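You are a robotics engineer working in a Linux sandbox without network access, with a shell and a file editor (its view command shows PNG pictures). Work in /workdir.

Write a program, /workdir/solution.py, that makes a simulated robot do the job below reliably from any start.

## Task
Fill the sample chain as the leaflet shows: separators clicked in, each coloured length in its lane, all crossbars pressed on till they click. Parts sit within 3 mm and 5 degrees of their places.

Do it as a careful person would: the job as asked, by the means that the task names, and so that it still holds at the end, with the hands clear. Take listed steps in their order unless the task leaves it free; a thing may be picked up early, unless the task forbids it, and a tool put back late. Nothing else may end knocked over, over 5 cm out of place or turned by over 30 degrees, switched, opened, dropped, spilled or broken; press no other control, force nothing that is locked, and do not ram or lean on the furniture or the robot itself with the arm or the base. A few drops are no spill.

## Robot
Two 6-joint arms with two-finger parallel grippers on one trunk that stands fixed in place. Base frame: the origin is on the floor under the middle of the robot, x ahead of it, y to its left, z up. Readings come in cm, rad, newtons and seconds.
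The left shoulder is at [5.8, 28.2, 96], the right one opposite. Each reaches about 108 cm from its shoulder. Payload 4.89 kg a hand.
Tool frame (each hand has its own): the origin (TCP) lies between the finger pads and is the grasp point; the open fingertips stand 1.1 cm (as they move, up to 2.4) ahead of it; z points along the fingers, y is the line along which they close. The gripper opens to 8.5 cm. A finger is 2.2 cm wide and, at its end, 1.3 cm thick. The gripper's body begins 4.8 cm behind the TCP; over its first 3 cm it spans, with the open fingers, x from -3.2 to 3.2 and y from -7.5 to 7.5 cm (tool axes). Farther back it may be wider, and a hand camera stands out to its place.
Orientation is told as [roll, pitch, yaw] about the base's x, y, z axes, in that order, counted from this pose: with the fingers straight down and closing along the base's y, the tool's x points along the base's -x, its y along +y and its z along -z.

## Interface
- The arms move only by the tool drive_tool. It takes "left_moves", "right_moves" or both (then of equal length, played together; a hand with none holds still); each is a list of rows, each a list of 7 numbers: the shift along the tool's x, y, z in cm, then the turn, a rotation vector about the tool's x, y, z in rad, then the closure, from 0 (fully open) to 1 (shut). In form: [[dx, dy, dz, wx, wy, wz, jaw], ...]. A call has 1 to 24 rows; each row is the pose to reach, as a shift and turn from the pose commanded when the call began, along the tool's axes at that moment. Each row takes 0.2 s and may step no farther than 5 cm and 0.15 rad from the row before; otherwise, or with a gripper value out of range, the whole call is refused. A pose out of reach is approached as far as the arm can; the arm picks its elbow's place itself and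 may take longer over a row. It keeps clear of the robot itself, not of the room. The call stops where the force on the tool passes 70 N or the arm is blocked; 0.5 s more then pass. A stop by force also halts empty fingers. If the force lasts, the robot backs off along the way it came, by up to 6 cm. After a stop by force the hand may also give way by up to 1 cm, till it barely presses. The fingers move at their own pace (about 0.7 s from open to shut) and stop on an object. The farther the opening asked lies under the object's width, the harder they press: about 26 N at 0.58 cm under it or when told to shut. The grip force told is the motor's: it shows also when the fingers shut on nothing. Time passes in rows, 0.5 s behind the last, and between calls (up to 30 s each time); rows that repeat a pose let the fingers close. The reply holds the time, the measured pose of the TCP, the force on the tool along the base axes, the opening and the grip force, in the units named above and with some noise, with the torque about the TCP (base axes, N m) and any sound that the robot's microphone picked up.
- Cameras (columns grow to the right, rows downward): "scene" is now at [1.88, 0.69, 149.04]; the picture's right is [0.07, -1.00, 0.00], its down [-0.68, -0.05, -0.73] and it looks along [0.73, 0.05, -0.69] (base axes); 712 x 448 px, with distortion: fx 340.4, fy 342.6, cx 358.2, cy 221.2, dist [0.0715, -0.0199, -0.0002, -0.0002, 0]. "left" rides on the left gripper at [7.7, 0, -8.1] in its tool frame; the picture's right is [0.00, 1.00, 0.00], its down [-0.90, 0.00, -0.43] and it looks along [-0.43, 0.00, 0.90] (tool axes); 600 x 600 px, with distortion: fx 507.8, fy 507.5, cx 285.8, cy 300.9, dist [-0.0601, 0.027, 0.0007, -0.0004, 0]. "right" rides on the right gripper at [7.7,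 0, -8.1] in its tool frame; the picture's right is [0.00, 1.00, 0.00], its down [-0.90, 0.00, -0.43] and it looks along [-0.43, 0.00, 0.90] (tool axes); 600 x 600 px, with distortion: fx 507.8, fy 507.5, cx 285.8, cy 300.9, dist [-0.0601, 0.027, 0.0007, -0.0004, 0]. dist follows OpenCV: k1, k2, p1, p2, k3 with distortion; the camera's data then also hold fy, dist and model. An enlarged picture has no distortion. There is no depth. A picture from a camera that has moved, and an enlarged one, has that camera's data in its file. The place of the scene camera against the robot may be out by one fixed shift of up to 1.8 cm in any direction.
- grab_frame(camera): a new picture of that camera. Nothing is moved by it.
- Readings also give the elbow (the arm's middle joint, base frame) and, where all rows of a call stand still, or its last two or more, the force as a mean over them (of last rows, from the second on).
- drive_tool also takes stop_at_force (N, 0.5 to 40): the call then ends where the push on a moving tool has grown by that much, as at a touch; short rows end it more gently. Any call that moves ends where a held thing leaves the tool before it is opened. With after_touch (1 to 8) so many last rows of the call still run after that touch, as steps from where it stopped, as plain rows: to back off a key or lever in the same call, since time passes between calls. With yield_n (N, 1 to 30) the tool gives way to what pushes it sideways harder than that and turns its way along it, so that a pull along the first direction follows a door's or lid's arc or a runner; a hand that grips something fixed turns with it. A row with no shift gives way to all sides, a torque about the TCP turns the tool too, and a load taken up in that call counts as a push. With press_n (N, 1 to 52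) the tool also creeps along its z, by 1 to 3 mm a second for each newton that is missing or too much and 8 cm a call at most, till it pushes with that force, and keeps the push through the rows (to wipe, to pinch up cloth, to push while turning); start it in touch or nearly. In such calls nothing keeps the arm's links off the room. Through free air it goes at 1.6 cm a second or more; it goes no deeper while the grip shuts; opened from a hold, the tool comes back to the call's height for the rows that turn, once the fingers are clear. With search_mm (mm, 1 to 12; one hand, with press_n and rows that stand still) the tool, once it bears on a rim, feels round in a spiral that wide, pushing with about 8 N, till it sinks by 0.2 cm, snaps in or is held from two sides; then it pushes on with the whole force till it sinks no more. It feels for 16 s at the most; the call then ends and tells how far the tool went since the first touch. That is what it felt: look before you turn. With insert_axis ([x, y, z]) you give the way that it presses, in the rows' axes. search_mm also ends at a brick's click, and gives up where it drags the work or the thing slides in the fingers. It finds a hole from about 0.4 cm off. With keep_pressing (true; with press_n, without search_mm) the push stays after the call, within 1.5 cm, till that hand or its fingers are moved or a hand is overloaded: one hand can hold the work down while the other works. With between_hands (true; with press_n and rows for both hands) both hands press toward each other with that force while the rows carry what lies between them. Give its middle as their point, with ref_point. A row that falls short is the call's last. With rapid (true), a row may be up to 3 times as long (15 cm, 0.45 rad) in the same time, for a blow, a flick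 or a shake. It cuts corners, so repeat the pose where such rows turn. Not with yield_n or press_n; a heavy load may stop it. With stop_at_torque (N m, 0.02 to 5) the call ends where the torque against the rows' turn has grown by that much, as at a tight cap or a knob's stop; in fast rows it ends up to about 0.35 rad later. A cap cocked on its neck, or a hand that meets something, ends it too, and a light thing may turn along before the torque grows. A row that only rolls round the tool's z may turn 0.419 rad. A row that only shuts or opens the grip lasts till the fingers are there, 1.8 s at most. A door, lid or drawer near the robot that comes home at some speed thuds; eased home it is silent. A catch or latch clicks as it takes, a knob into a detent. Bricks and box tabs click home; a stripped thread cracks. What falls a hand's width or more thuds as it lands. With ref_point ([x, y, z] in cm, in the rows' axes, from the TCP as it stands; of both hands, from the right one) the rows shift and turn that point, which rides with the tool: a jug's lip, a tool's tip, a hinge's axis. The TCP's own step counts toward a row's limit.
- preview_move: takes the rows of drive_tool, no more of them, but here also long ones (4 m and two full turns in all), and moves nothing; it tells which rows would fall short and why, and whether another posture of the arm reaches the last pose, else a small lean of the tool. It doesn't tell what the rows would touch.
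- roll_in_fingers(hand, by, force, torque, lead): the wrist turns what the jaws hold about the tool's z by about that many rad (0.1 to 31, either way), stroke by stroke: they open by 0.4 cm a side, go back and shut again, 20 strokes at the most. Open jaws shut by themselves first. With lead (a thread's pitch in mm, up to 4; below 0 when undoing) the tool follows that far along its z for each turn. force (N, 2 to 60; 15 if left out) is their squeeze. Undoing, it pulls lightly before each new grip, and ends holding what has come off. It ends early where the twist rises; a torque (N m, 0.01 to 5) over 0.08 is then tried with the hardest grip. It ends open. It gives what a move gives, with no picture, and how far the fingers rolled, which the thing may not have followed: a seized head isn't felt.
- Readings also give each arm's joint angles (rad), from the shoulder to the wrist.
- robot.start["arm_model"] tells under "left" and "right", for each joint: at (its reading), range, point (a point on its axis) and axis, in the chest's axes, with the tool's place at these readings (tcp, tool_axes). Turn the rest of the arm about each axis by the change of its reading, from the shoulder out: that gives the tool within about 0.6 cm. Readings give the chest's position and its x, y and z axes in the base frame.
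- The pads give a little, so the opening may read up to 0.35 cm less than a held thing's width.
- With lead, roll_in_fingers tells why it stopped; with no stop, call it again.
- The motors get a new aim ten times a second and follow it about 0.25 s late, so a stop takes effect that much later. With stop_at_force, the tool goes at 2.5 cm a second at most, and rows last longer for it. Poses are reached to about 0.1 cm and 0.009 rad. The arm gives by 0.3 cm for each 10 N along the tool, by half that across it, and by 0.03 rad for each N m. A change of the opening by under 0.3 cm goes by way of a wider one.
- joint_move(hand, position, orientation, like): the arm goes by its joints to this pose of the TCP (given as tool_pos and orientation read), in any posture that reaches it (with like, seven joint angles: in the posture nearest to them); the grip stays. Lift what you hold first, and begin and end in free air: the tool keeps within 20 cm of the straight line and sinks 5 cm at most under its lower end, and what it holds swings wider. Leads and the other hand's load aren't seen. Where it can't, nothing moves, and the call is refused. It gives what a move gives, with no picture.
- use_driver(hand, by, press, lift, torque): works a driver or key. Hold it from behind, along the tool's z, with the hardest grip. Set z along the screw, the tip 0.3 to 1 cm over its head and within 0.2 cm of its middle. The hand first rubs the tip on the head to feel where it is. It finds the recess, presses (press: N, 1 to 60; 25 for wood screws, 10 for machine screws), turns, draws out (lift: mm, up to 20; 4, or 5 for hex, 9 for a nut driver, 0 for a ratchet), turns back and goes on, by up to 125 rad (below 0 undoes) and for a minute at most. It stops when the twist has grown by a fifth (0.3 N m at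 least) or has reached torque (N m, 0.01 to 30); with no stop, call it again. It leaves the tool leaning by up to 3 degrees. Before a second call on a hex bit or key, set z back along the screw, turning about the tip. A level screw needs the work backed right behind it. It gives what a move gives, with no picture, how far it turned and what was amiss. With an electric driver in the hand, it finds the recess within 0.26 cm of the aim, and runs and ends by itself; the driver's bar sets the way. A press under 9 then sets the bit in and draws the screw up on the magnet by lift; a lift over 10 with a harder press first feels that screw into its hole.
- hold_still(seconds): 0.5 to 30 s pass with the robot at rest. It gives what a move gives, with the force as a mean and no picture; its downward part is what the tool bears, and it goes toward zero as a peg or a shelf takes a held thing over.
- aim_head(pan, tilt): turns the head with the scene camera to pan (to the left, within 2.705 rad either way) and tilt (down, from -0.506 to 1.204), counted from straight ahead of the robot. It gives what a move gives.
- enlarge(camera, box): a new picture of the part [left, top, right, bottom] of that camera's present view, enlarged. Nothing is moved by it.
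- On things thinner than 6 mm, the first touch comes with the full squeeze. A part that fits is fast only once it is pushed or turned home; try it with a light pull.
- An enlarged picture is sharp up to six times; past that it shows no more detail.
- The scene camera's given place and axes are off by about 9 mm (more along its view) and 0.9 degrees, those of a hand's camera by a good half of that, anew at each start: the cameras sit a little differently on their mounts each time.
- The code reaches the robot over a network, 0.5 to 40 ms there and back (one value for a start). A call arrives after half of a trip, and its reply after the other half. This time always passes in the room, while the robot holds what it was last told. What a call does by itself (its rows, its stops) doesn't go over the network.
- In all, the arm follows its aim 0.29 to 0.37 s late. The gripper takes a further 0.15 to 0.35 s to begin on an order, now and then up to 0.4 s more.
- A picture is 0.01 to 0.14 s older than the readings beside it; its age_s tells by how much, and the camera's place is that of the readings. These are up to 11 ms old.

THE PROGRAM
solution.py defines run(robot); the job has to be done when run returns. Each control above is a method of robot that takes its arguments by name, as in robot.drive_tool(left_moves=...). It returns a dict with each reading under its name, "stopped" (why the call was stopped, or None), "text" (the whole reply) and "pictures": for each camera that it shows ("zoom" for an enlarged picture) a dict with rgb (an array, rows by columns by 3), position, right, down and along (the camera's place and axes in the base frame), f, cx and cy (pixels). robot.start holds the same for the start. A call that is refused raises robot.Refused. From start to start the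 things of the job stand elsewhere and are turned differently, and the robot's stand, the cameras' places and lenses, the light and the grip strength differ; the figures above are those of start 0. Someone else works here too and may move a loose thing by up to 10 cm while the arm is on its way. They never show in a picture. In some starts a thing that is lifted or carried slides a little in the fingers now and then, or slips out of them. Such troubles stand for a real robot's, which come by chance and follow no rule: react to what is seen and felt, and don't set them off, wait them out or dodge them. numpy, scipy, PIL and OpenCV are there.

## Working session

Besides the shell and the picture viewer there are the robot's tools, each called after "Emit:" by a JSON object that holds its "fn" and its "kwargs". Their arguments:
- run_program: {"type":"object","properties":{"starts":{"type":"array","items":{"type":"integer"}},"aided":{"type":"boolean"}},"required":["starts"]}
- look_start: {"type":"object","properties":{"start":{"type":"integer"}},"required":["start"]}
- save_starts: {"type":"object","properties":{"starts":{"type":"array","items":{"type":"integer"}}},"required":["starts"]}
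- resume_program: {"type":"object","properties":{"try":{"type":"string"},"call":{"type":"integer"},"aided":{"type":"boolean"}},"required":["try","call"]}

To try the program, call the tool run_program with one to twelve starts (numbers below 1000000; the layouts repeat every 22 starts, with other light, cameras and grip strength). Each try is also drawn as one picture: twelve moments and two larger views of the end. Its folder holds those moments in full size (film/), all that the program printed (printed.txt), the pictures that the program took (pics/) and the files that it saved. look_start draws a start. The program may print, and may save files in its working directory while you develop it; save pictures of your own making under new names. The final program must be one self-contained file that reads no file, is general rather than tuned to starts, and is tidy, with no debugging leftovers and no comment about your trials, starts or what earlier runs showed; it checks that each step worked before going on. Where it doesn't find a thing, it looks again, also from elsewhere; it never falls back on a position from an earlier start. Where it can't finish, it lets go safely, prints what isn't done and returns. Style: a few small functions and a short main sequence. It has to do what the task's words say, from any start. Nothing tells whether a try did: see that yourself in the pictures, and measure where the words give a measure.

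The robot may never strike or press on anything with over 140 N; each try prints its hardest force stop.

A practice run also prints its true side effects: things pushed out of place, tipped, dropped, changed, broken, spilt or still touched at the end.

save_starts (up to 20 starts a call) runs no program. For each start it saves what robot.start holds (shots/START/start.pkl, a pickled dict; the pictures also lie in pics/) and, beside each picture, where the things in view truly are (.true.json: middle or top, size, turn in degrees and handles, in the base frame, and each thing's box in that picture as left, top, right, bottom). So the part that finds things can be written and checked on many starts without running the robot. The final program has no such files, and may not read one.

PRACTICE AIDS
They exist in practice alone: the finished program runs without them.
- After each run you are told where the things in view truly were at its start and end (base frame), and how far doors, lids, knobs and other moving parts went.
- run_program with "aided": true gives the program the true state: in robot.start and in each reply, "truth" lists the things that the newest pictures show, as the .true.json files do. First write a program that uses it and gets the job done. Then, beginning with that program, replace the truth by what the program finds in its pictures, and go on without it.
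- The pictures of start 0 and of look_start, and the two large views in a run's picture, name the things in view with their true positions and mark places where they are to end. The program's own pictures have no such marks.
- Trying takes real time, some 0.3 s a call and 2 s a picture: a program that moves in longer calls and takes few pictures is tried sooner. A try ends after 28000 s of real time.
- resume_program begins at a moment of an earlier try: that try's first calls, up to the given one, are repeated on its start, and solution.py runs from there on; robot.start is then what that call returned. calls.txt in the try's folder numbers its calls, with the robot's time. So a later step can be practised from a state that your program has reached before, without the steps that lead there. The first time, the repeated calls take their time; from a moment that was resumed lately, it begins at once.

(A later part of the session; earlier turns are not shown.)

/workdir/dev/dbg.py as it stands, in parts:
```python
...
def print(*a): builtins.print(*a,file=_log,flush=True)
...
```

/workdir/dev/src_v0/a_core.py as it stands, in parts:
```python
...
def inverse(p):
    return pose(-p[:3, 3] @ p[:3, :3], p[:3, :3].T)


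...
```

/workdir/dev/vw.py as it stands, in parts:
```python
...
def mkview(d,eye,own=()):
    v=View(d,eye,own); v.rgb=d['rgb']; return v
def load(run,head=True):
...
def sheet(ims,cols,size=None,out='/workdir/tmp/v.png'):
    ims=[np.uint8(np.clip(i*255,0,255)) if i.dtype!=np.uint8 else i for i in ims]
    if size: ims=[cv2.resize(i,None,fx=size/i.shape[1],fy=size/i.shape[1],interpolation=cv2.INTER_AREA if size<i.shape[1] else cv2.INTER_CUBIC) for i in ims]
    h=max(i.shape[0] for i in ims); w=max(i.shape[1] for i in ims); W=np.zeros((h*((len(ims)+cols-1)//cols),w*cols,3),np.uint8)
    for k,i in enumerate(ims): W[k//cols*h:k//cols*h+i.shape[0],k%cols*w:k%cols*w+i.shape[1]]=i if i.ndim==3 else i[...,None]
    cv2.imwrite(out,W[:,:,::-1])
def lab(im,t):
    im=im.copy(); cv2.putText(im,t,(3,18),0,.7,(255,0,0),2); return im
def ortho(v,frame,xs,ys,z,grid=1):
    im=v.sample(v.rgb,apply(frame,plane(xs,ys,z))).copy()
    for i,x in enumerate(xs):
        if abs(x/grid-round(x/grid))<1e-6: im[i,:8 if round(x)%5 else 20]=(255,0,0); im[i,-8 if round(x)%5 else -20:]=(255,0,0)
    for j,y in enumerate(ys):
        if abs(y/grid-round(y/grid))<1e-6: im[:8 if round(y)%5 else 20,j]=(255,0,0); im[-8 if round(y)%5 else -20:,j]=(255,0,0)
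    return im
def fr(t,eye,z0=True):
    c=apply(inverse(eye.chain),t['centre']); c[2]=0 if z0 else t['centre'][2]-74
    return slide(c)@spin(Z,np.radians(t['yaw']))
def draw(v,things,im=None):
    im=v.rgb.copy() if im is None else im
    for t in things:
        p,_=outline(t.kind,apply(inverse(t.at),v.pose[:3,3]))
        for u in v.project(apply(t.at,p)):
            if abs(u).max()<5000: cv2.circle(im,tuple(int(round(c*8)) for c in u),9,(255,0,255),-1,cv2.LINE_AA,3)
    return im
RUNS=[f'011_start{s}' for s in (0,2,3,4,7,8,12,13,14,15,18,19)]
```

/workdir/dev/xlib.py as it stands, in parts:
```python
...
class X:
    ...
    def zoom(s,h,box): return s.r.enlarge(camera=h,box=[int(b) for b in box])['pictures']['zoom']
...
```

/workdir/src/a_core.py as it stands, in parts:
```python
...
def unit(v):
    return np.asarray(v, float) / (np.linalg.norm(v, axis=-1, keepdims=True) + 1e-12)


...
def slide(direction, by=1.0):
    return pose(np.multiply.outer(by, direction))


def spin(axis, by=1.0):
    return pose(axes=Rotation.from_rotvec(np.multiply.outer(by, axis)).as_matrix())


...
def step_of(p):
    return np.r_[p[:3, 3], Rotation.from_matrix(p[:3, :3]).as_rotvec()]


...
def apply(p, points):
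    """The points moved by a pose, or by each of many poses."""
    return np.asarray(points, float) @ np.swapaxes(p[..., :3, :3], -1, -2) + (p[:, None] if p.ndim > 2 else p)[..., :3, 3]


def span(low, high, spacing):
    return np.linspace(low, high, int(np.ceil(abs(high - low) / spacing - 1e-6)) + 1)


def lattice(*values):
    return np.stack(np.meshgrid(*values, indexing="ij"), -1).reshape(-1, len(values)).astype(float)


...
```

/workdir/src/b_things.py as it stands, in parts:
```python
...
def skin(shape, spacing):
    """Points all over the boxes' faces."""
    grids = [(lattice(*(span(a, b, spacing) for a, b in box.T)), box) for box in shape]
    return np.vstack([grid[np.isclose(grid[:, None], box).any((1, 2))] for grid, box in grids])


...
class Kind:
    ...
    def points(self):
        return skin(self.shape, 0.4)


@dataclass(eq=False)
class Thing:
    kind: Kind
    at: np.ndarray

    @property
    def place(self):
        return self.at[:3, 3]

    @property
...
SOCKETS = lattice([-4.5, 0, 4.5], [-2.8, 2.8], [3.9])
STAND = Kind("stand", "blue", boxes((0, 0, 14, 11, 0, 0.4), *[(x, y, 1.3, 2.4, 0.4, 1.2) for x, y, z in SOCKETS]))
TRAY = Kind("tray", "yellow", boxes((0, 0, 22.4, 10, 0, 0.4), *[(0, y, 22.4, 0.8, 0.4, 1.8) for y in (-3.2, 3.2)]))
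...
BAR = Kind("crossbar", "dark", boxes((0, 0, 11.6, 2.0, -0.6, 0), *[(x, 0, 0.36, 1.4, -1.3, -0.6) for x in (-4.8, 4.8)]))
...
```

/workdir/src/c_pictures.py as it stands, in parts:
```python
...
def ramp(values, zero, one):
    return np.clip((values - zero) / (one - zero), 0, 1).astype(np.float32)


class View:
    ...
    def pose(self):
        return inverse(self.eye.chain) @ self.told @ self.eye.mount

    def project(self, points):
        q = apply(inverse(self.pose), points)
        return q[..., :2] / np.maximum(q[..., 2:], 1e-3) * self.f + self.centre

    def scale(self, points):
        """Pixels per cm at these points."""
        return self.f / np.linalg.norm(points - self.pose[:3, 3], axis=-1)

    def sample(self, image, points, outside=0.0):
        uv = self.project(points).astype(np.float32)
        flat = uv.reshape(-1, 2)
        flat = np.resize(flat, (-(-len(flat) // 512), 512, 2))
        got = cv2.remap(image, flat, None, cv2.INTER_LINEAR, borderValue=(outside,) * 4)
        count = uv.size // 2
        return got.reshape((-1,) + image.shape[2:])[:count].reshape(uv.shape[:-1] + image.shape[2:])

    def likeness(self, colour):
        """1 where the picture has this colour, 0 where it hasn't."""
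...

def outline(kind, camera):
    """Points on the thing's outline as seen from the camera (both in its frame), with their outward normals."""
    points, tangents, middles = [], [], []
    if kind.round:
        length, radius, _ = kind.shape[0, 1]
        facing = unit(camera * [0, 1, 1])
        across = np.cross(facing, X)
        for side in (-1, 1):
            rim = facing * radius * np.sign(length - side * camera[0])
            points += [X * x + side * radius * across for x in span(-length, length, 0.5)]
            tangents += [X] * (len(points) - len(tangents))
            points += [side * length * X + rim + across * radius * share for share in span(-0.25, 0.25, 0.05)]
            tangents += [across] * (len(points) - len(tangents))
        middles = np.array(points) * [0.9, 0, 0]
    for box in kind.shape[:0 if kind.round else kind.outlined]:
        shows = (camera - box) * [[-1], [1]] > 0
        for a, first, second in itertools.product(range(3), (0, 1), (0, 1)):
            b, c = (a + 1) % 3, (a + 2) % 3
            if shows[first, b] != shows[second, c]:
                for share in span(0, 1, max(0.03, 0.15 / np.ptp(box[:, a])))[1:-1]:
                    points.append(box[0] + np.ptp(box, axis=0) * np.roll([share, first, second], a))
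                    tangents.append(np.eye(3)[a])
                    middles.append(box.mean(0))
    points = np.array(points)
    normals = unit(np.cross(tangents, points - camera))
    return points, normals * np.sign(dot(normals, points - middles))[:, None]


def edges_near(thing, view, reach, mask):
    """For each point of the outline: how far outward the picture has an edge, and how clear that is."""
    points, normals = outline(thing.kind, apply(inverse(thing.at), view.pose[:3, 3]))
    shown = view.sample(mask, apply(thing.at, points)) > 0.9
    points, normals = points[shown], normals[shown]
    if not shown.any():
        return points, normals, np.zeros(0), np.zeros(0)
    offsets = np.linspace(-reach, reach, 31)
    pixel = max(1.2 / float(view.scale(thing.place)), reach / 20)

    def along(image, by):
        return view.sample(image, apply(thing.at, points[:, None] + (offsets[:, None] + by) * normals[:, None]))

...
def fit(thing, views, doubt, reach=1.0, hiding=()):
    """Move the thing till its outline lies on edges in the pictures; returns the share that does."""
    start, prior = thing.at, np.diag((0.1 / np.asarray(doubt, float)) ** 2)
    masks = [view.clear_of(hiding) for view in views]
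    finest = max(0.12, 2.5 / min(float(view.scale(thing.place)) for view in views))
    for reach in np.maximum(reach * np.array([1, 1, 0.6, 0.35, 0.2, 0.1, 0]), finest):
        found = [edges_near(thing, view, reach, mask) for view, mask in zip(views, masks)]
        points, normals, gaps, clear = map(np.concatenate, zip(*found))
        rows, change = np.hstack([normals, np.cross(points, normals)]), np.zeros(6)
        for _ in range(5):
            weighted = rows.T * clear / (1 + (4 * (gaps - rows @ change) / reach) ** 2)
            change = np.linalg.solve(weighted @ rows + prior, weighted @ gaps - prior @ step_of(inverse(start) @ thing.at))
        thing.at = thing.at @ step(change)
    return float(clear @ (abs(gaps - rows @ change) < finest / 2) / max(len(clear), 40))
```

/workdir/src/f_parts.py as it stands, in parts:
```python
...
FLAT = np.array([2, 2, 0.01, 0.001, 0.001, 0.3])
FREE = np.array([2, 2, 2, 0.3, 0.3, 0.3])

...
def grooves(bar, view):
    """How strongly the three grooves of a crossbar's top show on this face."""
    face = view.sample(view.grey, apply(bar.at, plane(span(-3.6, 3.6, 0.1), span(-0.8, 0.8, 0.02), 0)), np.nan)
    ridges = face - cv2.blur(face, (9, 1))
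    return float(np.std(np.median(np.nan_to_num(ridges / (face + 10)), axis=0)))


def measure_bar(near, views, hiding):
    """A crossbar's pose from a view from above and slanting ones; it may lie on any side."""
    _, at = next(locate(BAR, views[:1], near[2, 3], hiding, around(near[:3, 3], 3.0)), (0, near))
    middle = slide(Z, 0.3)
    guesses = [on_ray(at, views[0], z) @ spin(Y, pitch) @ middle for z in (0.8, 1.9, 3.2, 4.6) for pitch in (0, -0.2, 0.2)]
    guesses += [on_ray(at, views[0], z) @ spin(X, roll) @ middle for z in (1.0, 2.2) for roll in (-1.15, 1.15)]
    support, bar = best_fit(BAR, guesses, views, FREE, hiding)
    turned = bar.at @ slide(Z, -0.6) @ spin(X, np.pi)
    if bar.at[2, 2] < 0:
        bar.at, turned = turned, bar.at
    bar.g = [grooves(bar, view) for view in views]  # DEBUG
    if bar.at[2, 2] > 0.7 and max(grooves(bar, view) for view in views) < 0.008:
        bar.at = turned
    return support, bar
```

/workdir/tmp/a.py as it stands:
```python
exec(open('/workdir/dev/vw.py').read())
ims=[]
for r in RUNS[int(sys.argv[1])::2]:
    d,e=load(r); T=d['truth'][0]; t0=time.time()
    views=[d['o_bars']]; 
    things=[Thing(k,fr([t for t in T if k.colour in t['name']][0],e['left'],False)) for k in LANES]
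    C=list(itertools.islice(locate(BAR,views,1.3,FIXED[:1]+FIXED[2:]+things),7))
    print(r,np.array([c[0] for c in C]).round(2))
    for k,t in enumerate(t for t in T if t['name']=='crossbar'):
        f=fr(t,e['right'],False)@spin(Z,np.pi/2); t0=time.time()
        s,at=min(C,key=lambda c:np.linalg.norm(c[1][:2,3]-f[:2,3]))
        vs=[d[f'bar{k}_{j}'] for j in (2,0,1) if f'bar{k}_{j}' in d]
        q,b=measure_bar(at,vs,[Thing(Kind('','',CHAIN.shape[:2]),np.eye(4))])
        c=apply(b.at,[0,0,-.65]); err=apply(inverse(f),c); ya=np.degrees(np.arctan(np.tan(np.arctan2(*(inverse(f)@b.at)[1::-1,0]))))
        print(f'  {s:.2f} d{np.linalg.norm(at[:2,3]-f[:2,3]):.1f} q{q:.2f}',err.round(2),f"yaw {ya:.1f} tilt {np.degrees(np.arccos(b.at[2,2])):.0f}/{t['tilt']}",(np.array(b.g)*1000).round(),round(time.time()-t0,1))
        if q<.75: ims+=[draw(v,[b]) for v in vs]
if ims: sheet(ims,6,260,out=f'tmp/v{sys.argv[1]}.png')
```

View /workdir/tmp/v.png

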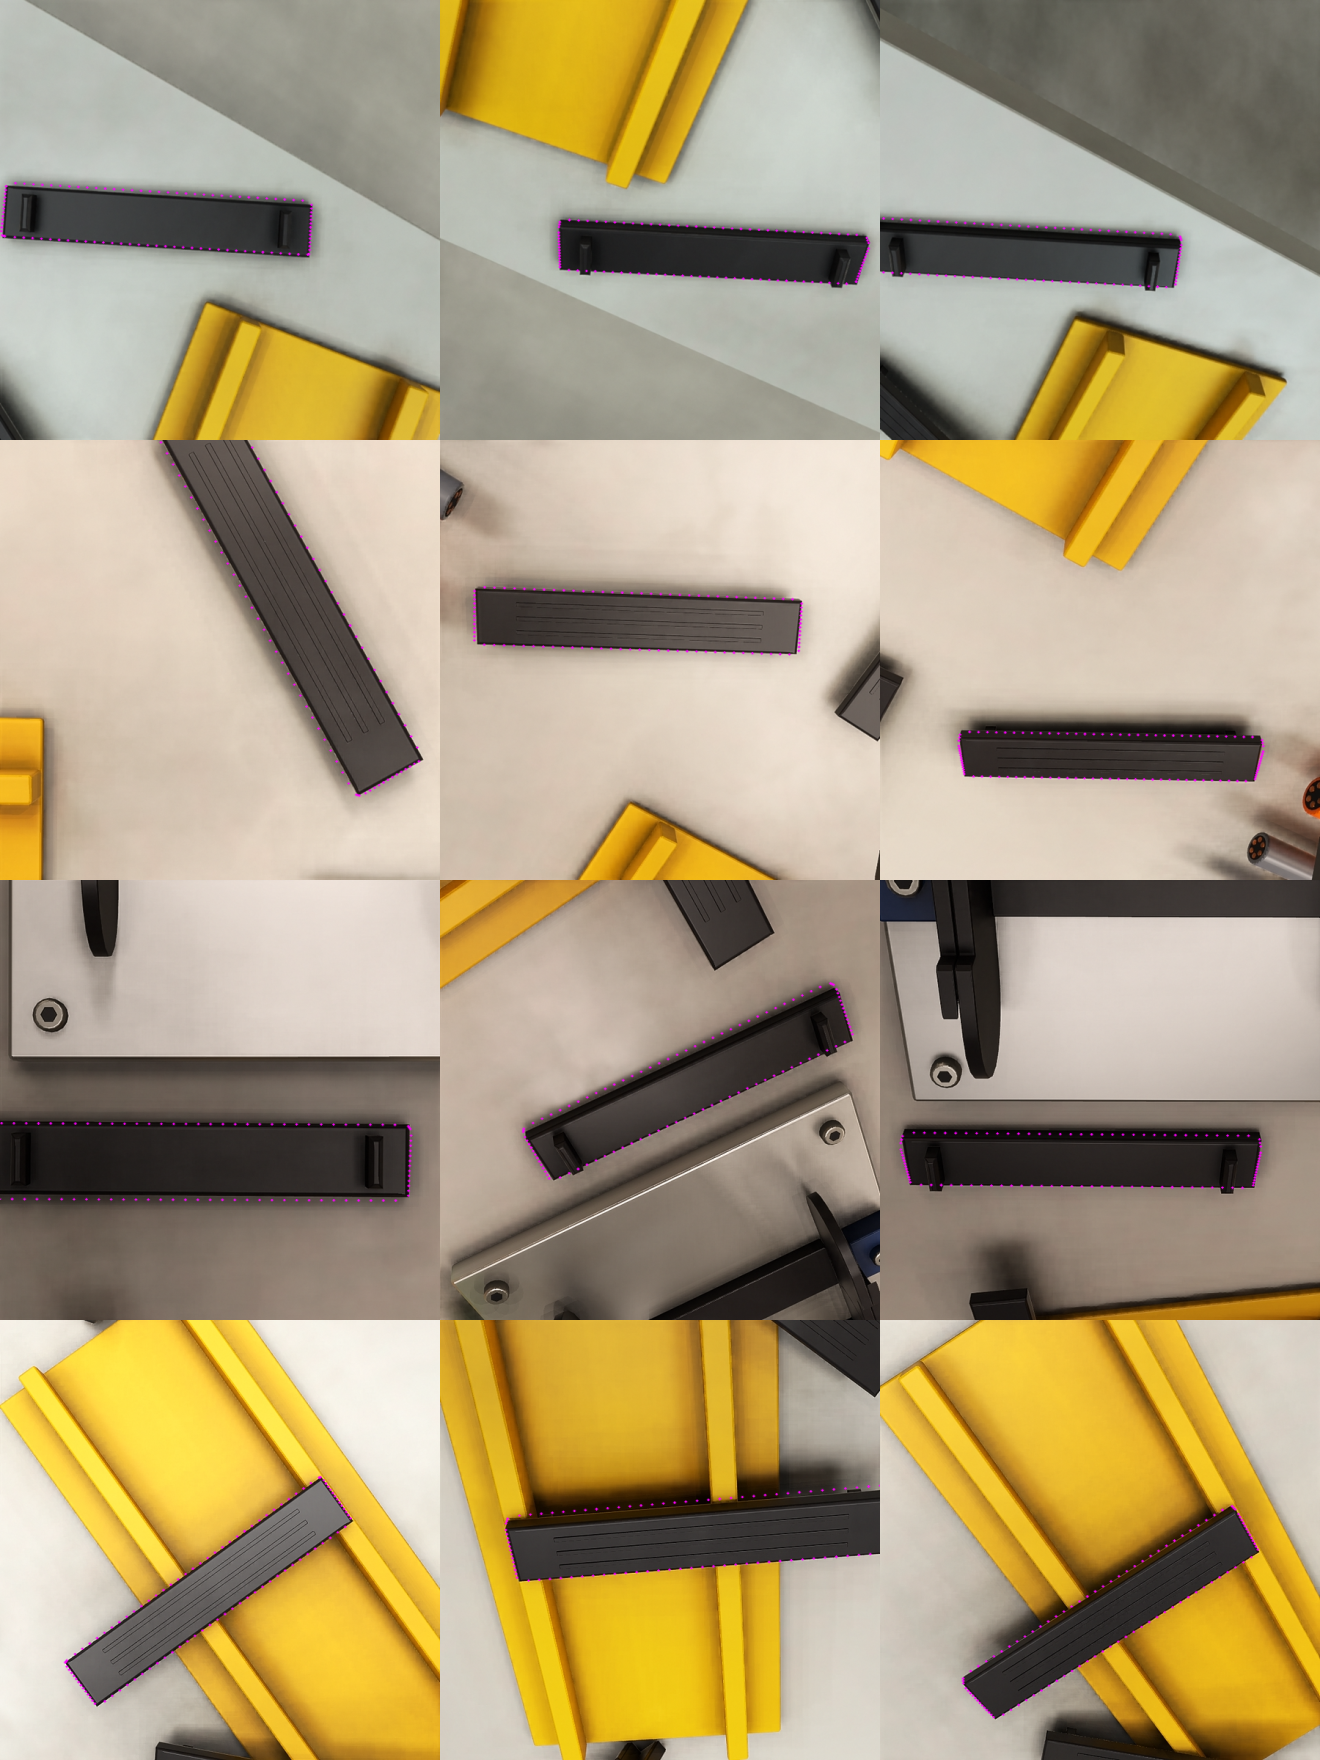

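```bash
cd /workdir; python3 - <<'E'
s=open('src/c_pictures.py').read()
a=s.index('def outline'); b=s.index('def fit')
s=s[:a]+'''def outline(kind, camera):
    """Points on the edges that the camera sees (all in the thing's frame), their normals, and which are contour."""
    if kind.round:
        length, radius, _ = kind.shape[0, 1]
        facing = unit(camera * [0, 1, 1])
        across = np.cross(facing, X)
        sides = lattice(span(-length, length, 0.5), [-radius, radius], [0])
        ends = lattice([-length, length], span(-0.25, 0.25, 0.05) * radius, [radius])
        ends[:, 2] *= np.sign(length - np.sign(ends[:, 0]) * camera[0])
        points = np.vstack([sides, ends]) @ [X, across, facing]
        tangents = np.repeat([X, across], [len(sides), len(ends)], axis=0)
        outward, faces = points * [0.1, 1, 1] + tangents * 0, np.ones(len(points))
        outward[len(sides):] = points[len(sides):] * X
    else:
        points, tangents, first, second = kind.edges
        outward, faces = first + second, sum(dot(face, camera - points) > 0 for face in (first, second))
    normals = unit(np.cross(tangents, points - camera))
    normals *= np.sign(dot(normals, outward))[:, None]
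    return points[faces > 0], normals[faces > 0], faces[faces > 0] == 1


def edges_near(thing, view, reach, mask):
    """For each point of the outline: how far outward the picture has an edge, and how clear that is."""
    points, normals, contour = outline(thing.kind, apply(inverse(thing.at), view.pose[:3, 3]))
    used = (view.sample(mask, apply(thing.at, points)) > 0.9) & (contour | (reach < CR))
    points, normals, contour = points[used], normals[used], contour[used]
    if not used.any():
        return points, normals, np.zeros(0), np.zeros(0), np.zeros(0)
    offsets = np.linspace(-reach, reach, 31)
    pixel = max(1.2 / float(view.scale(thing.place)), reach / 20)

    def along(image, by):
        return view.sample(image, apply(thing.at, points[:, None] + (offsets[:, None] + by) * normals[:, None]))

    strength = np.linalg.norm(along(view.colours, pixel) - along(view.colours, -pixel), axis=-1)
    strength *= along(mask, 2 * pixel) * along(mask, -2 * pixel)
    if thing.kind.colour != "pale":
        inner, outer = (along(view.likeness(thing.kind.colour), side * pixel) for side in (-2.5, 2.5))
        strength *= np.where(contour[:, None], np.clip(inner - outer, GATE, 1), inner * outer)
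    best = (strength * np.exp(-(offsets / reach) ** 2)).argmax(1)
    peak = strength * (abs(np.arange(31) - best[:, None]) <= 2)
    trust = np.where(normals @ thing.at[2, :3] < -0.25, LOW, 1)
    return points, normals, peak ** 2 @ offsets / (dot(peak, peak) + 1e-9), ramp(peak.max(1), 0.02, 0.12), trust
CR,GATE,LOW=.25,.05,.2

'''+s[b:]
s=s.replace("points, normals, gaps, clear = map","points, normals, gaps, clear, trust = map").replace("rows.T * clear /","rows.T * clear * trust /").replace("float(clear @ (abs(gaps - rows @ change) < finest / 2) / max(len(clear), 40))","float((clear * trust) @ (abs(gaps - rows @ change) < finest / 2) / max(trust.sum(), 30))")
s=s.replace("points * [0.1, 1, 1] + tangents * 0,","points * [0, 1, 1],")
open('src/c_pictures.py','w').write(s)
s=open('src/b_things.py').read()
s=s.replace('''        return skin(self.shape, 0.4)
''','''        return skin(self.shape, 0.4)

    @functools.cached_property
    def edges(self):
        """Points on the edges of the outlined boxes, each with its direction and its two faces' normals."""
        found = []
        for box, a, first, second in itertools.product(self.shape[:self.outlined], range(3), (-1, 1), (-1, 1)):
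            half, (along, b, c) = np.ptp(box, axis=0) / 2, np.roll(np.eye(3), -a, axis=0)
            for share in span(-1, 1, max(0.06, 0.15 / half[a]))[1:-1]:
                found.append((box.mean(0) + half * (share * along + first * b + second * c), along, first * b, second * c))
        return np.swapaxes(found, 0, 1)
''')
open('src/b_things.py','w').write(s)
s=open('dev/vw.py').read().replace("p,_=outline","p,_,_=outline"); open('dev/vw.py','w').write(s)
E
cat > tmp/b.py <<'E'
exec(open('/workdir/dev/vw.py').read())
D=[]
for r in RUNS:
    d,e=load(r,False); T=[t for t in d['truth'][0] if t['name']=='crossbar']
    for k,t in enumerate(T):
        if t['tilt'] in (0,180): D.append((r,t,fr(t,e['right'],False)@spin(Z,np.pi/2),[d[f'bar{k}_{j}'] for j in (2,0,1) if f'bar{k}_{j}' in d]))
for CR,GATE,LOW in ((0,.05,1),(.25,.05,1),(.25,.05,.2),(.25,.3,.2),(.25,.3,.05),(.15,.3,.2),(.25,1,.2)):
    R=[];t0=time.time()
    for r,t,f,vs in D:
        top=f@slide(Z,.65 if t['tilt']==0 else -.05); b=Thing(BAR,top@slide([.2,.2,.2])); q=fit(b,vs,FREE); x=step_of(inverse(top)@b.at); R.append([*x[:3],*np.degrees(x[3:]),q])
    R=np.array(R); print(CR,GATE,LOW,'mean',R.mean(0),'sd',R.std(0),'max',abs(R).max(0),R[:,6].min(),round((time.time()-t0)/len(D),2))
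E
python3 tmp/b.py
```

```text
0 0.05 1 mean [-0.01   0.     0.099  0.018 -0.003  0.107  0.756] sd [0.048 0.065 0.062 4.707 0.145 0.326 0.092] max [ 0.122  0.154  0.409 19.859  0.549  0.787  0.979] 0.5235079173334884 0.1
0.25 0.05 1 mean [-0.009  0.013  0.107 -1.706 -0.01   0.119  0.717] sd [0.049 0.096 0.045 6.784 0.221 0.321 0.091] max [ 0.127  0.475  0.183 37.479  0.797  0.624  0.927] 0.5134562589718323 0.08
0.25 0.05 0.2 mean [-0.008  0.011  0.092 -1.829  0.005  0.099  0.843] sd [0.047 0.059 0.038 2.905 0.104 0.311 0.074] max [ 0.123  0.187  0.154 14.738  0.375  0.565  0.965] 0.6337801571621394 0.07
0.25 0.3 0.2 mean [-0.008  0.011  0.091 -1.809 -0.004  0.097  0.874] sd [0.048 0.057 0.042 2.963 0.101 0.316 0.054] max [ 0.123  0.169  0.156 15.703  0.364  0.562  0.966] 0.7165279420854618 0.07
0.25 0.3 0.05 mean [-0.009  0.012  0.1   -1.238 -0.003  0.101  0.909] sd [0.047 0.058 0.059 3.312 0.1   0.324 0.067] max [ 0.124  0.169  0.401 13.803  0.356  0.698  0.981] 0.7050369012417068 0.08
0.15 0.3 0.2 mean [-0.008  0.012  0.091 -1.804 -0.016  0.104  0.868] sd [0.048 0.059 0.04  2.774 0.135 0.329 0.065] max [ 0.123  0.19   0.156 15.74   0.578  0.782  0.966] 0.6781100499889829 0.07
0.25 1 0.2 mean [-0.008  0.011  0.091 -1.945 -0.003  0.098  0.9  ] sd [0.048 0.057 0.043 3.068 0.098 0.315 0.042] max [ 0.125  0.169  0.15  16.291  0.319  0.577  0.956] 0.8226872450084263 0.09
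```

```bash
cd /workdir; cat > tmp/b.py <<'E'
exec(open('/workdir/dev/vw.py').read())
CR,GATE,LOW=.25,.3,.2
ims=[];out=''
for r in RUNS:
    d,e=load(r,False); T=[t for t in d['truth'][0] if t['name']=='crossbar']
    for k,t in enumerate(T):
        if t['tilt'] in (0,180):
            f=fr(t,e['right'],False)@spin(Z,np.pi/2); vs=[d[f'bar{k}_{j}'] for j in (2,0,1) if f'bar{k}_{j}' in d]
            top=f@slide(Z,.65 if t['tilt']==0 else -.05); b=Thing(BAR,top@slide([.2,.2,.2])); q=fit(b,vs,FREE); x=step_of(inverse(top)@b.at)
            out+=' %.0f'%np.degrees(x[3])
            if abs(x[3])>.09:
                print(r,k,x,q,[unit(apply(inverse(top),v.pose[:3,3])).round(2) for v in vs])
                ims+=[cv2.resize(draw(v,[],None),(600,600)) for v in vs][:0]
                for v in vs:
                    u=v.project(apply(top,[3,0,0])); big=cv2.resize(v.rgb,None,fx=3,fy=3,interpolation=cv2.INTER_CUBIC); big=np.uint8(255*(big/255.)**.6)
                    for p in v.project(apply(b.at,outline(BAR,apply(inverse(b.at),v.pose[:3,3]))[0])): cv2.circle(big,tuple(int(c*3+1) for c in p),2,(255,0,255),-1)
                    ims.append(cv2.getRectSubPix(big,(400,400),tuple(map(float,u*3))))
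print(out); sheet(ims[:12],3)
E
python3 tmp/b.py
```

```text
011_start3 4 [ 0.03   0.161 -0.079 -0.274 -0.004  0.008] 0.8780860925243612 [array([0.12, 0.08, 0.99]), array([0.14, 0.72, 0.68]), array([0.12, 0.08, 0.99])]
 -2 -2 -3 -2 -2 -1 -0 -5 -16 -1 -1 -0 -2 -1 -0 -5 0 -4 -1 -0 -1 -1 -4 -4 0 1 -0 -2 -5 -2 -2 -1 1 -2 1 -0 -3 4
```

View /workdir/tmp/v.png

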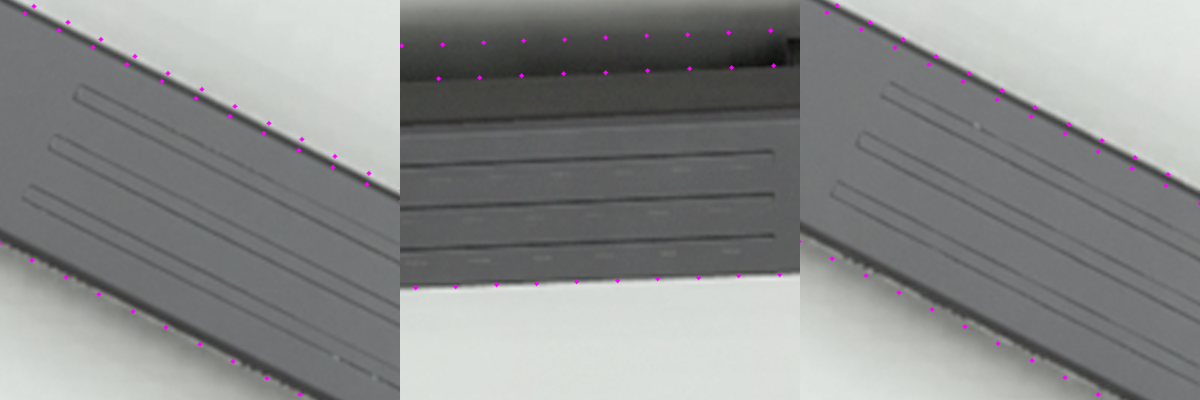

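```bash
cd /workdir; python3 - <<'E'
s=open('src/c_pictures.py').read()
s=s.replace("CR,GATE,LOW=.25,.05,.2\n","").replace("< CR)","< 0.25)").replace("GATE, 1)","0.2, 1)").replace("LOW, 1)","0.2, 1)")
s=s.replace("    start, prior = thing.at, np.diag((0.1 / np.asarray(doubt, float)) ** 2)\n","    start = thing.at\n")
s=s.replace("        rows, change = np.hstack([normals, np.cross(points, normals)]), np.zeros(6)\n","        rows, change = np.hstack([normals, np.cross(points, normals)]), np.zeros(6)\n        prior = np.diag((reach / np.asarray(doubt)) ** 2)\n")
s=s.replace("[1, 1, 0.6, 0.35, 0.2, 0.1, 0]","[1, 1, 0.6, 0.35, 0.22, 0.15, 0]")
open('src/c_pictures.py','w').write(s)
s=open('src/f_parts.py').read()
s=s.replace("FREE = np.array([2, 2, 2, 0.3, 0.3, 0.3])","FREE = np.array([2, 2, 2, 0.05, 0.3, 0.3])").replace("span(-0.8, 0.8, 0.02)","span(-0.66, 0.66, 0.02)")
s=s.replace("max(grooves(bar, view) for view in views) < 0.008","np.median([grooves(bar, view) for view in views]) < 0.018")
open('src/f_parts.py','w').write(s)
E
sed -i 's/        print(f.  {s:.2f} d/        if t["tilt"]>50 or q<.8 or abs(np.degrees(np.arccos(b.at[2,2]))-t["tilt"])>3.5 or abs(err-[0,0,.09]).max()>.15 or min(b.g)<.04: print(f\x27  {s:.2f} d/; /print(r,np.array/d' tmp/a.py
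(timeout 500 python3 -u tmp/a.py 0 > tmp/o0 2>&1 & timeout 500 python3 -u tmp/a.py 1 >tmp/o1 2>&1; wait); cat tmp/o0 tmp/o1
cat > tmp/b.py <<'E'
exec(open('/workdir/dev/vw.py').read())
for r in RUNS:
    d,e=load(r); T=d['truth'][0]; out=r[9:].rjust(2)
    S=[fr(t,e['left']) for t in T if t['name']=='separator']; f=S[0].copy(); f[:3,3]=np.mean([s[:3,3] for s in S],0); f=f@spin(Z,np.pi/2)
    th=Thing(STAND,f@slide([.5,.4,0])); q=fit(th,[d['stand_0'],d['stand_1']],[2,2,1,.001,.001,.3]); x=step_of(inverse(f)@th.at); out+=f' stand q{q:.2f} {x[[0,1,2,5]].round(2)}'
    for k in LANES:
        f=fr([t for t in T if k.colour in t['name']][0],e['left'],False); vs=[d[n] for n in (k.colour+'_0',k.colour+'_1') if n in d]
        th=Thing(k,f@slide([.5,.3,.5])); q=fit(th,vs,FREE); x=step_of(inverse(f)@th.at); out+=f' {k.colour[:4]} q{q:.2f} {x[:3].round(1)}'
    print(out)
E
python3 tmp/b.py
```

```text
  0.83 d0.2 q0.80 [ 0.05 -0.02  0.08] yaw -0.0 tilt 9/9 [ 89. 247.  81.] 3.3
  0.66 d0.8 q0.68 [-0.    0.01  0.14] yaw 0.6 tilt 1/0 [141. 281. 130.] 2.1
  0.89 d0.8 q0.66 [-0.11 -0.05 -0.11] yaw 0.2 tilt 3/19 [37. 90. 64.] 2.8
  1.00 d1.2 q0.85 [-0.1  -0.04  0.06] yaw -0.4 tilt 178/180 [1. 1. 1.] 2.8
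  0.84 d0.8 q0.87 [-0.03  0.01  0.06] yaw 0.3 tilt 180/180 [1. 1. 1.] 3.0
  0.87 d0.5 q0.82 [-0.    0.15  0.11] yaw -0.4 tilt 1/0 [131. 158. 134.] 2.0
  0.71 d0.3 q0.77 [-0.1  -0.06  0.14] yaw 0.4 tilt 12/12 [131. 137. 144.] 3.0
  1.00 d1.1 q0.77 [0.07 0.01 0.13] yaw -0.5 tilt 179/180 [2. 2. 1.] 2.5
  0.76 d0.7 q0.79 [-0.04  0.01  0.1 ] yaw 0.5 tilt 1/0 [143. 269. 145.] 1.7
  0.99 d0.8 q0.84 [0.06 0.04 0.08] yaw 0.5 tilt 180/180 [1. 1. 1.] 3.0
  0.81 d1.0 q0.65 [-0.02  0.06  0.04] yaw -1.8 tilt 12/15 [152. 186. 146.] 3.0
  0.90 d1.3 q0.88 [ 0.03 -0.08  0.05] yaw -0.4 tilt 68/66 [70. 90. 14.] 2.6
  0.97 d0.7 q0.76 [-0.12 -0.03  0.04] yaw -0.3 tilt 180/180 [1. 1. 1.] 1.3
  0.96 d0.2 q0.76 [-0.01 -0.    0.01] yaw -0.3 tilt 4/3 [101. 180. 194.] 1.5
  0.94 d0.4 q0.90 [-0.06  0.04 -0.  ] yaw 0.5 tilt 67/66 [45. 12. 35.] 4.1
  0.88 d1.0 q0.92 [-0.1  -0.01  0.08] yaw 0.0 tilt 0/0 [57. 39. 90.] 1.6
  0.99 d1.2 q0.93 [-0.01 -0.01  0.05] yaw -0.3 tilt 179/180 [1. 1. 1.] 2.0
  0.82 d0.8 q0.76 [0.1  0.04 0.01] yaw 0.1 tilt 10/10 [53. 66. 48.] 2.4
  0.88 d0.7 q0.80 [-0.01  0.02  0.01] yaw 0.4 tilt 6/6 [46. 87. 60.] 3.0
  0.90 d0.3 q0.79 [-0.02 -0.07  0.15] yaw 0.0 tilt 1/0 [122. 104. 323.] 1.8
  0.96 d1.1 q0.76 [-0.01 -0.07  0.08] yaw 0.0 tilt 1/0 [ 78.  72. 165.] 1.8
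  0.97 d0.9 q0.86 [ 0.05 -0.01  0.1 ] yaw 0.0 tilt 177/177 [1. 1. 1.] 1.7
  0.87 d0.5 q0.81 [-0.07 -0.01  0.06] yaw -0.4 tilt 1/0 [52. 87. 33.] 2.2
  0.84 d0.5 q0.74 [-0.01 -0.01  0.17] yaw -1.2 tilt 9/12 [60. 88. 43.] 1.9
  0.99 d0.8 q0.97 [ 0.06 -0.    0.08] yaw -0.0 tilt 180/180 [1. 1. 1.] 2.0
  0.47 d1.0 q0.68 [0.01 0.01 0.1 ] yaw 0.2 tilt 1/0 [103. 120. 106.] 1.9
  0.77 d0.8 q0.72 [-0.05 -0.05 -0.01] yaw -2.2 tilt 9/15 [134. 188.  72.] 1.8
 0 stand q0.81 [ 0.22 -0.05  0.21  0.  ] blue q0.89 [ 0.1  0.1 -0.1] grey q0.92 [0.1 0.  0.1] oran q0.97 [ 0.1  0.1 -0.1] gree q0.97 [ 0.2  0.1 -0.1]
 2 stand q0.91 [-0.03 -0.05  0.22 -0.  ] blue q0.88 [ 0.1 -0.1  0. ] grey q0.82 [ 0.  -0.1  0.1] oran q0.98 [-0.2  0.1  0.1] gree q0.97 [ 0.  -0.1  0.1]
 3 stand q0.92 [ 0.06 -0.03  0.2  -0.01] blue q1.00 [ 0.1  0.  -0. ] grey q0.87 [0.1 0.  0. ] oran q0.98 [ 0.  0. -0.] gree q0.96 [-0. -0.  0.]
 4 stand q0.91 [0.05 0.09 0.22 0.01] blue q0.91 [-0.1  0.  -0. ] grey q0.93 [-0.  0. -0.] oran q0.99 [-0. -0. -0.] gree q0.97 [-0.1  0.  -0. ]
 7 stand q0.78 [0.05 0.05 0.18 0.  ] blue q0.91 [-0.1 -0.   0. ] grey q0.93 [-0.  -0.   0.1] oran q0.99 [-0.1 -0.   0. ] gree q0.96 [-0.  -0.   0.1]
 8 stand q0.92 [0.01 0.05 0.22 0.  ] blue q0.87 [-0.   0.   0.1] grey q0.84 [-0.1  0.   0.1] oran q0.99 [-0.  0.  0.] gree q0.96 [-0.  0.  0.]
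12 stand q0.78 [ 0.06  0.01  0.17 -0.  ] blue q0.90 [-0.   0.   0.1] grey q0.81 [-0.  -0.   0.4] oran q0.89 [-0.  -0.1  0.1] gree q0.96 [0.  0.  0.1]
13 stand q0.92 [ 0.08  0.01  0.22 -0.01] blue q1.00 [-0.1  0.1 -0. ] grey q0.90 [-0.   0.1  0.1] oran q0.99 [-0.   0.1 -0. ] gree q0.97 [ 0.   0.1 -0. ]
14 stand q0.75 [ 0.07  0.1   0.23 -0.  ] blue q0.95 [-0.2 -0.   0. ] grey q0.97 [-0.1  0.   0.1] oran q0.94 [-0.1 -0.1  0.1] gree q0.96 [-0.1 -0.   0.1]
15 stand q0.78 [-0.01  0.02  0.23 -0.01] blue q0.88 [0.  0.1 0.1] grey q0.76 [ 0.  -0.   0.2] oran q1.00 [-0.1 -0.  -0. ] gree q0.96 [-0.  -0.   0.1]
18 stand q0.92 [-0.07 -0.06  0.2   0.  ] blue q0.86 [ 0.1 -0.1  0. ] grey q0.94 [ 0.1 -0.1  0.2] oran q0.96 [ 0.  -0.1  0.2] gree q0.96 [ 0.1 -0.2  0.1]
19 stand q0.82 [-0.11  0.01  0.22  0.01] blue q0.92 [ 0.1 -0.1  0.1] grey q0.87 [ 0.  -0.1  0.1] oran q1.00 [ 0.1 -0.1 -0. ] gree q0.94 [ 0.1 -0.1  0.1]
```

```bash
cd /workdir; sed -i 's/boxes((0, 0, 14, 11, 0, 0.4), \*\[(x, y, 1.3, 2.4, 0.4, 1.2)/boxes((0, 0, 14, 11, 0, 0.6), *[(x, y, 1.3, 2.4, 0.6, 1.2)/' src/b_things.py
cat > tmp/b.py <<'E'
exec(open('/workdir/dev/vw.py').read())
import json
from PIL import Image
ims=[]
for r in ('011_start7','011_start12','011_start13','011_start19','011_start4','011_start3'):
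    d,e=load(r); f=sorted(glob.glob(f'runs/{r}/pics/*zoom.png'))[0]; j=json.load(open(f[:-3]+'json')); j['rgb']=np.array(Image.open(f).convert('RGB')); v=mkview(j,e['scene'])
    ims.append(lab(ortho(v,np.eye(4),span(-25,70,.25)[::-1],span(-100,100,.25)[::-1],0,10),r+' %.0f %.0f'%tuple(e['left'].chain[:2,3])))
    ims[-1]=ims[-1].copy()
sheet(ims,2)
E
python3 tmp/b.py
```

```text
(no output)
```

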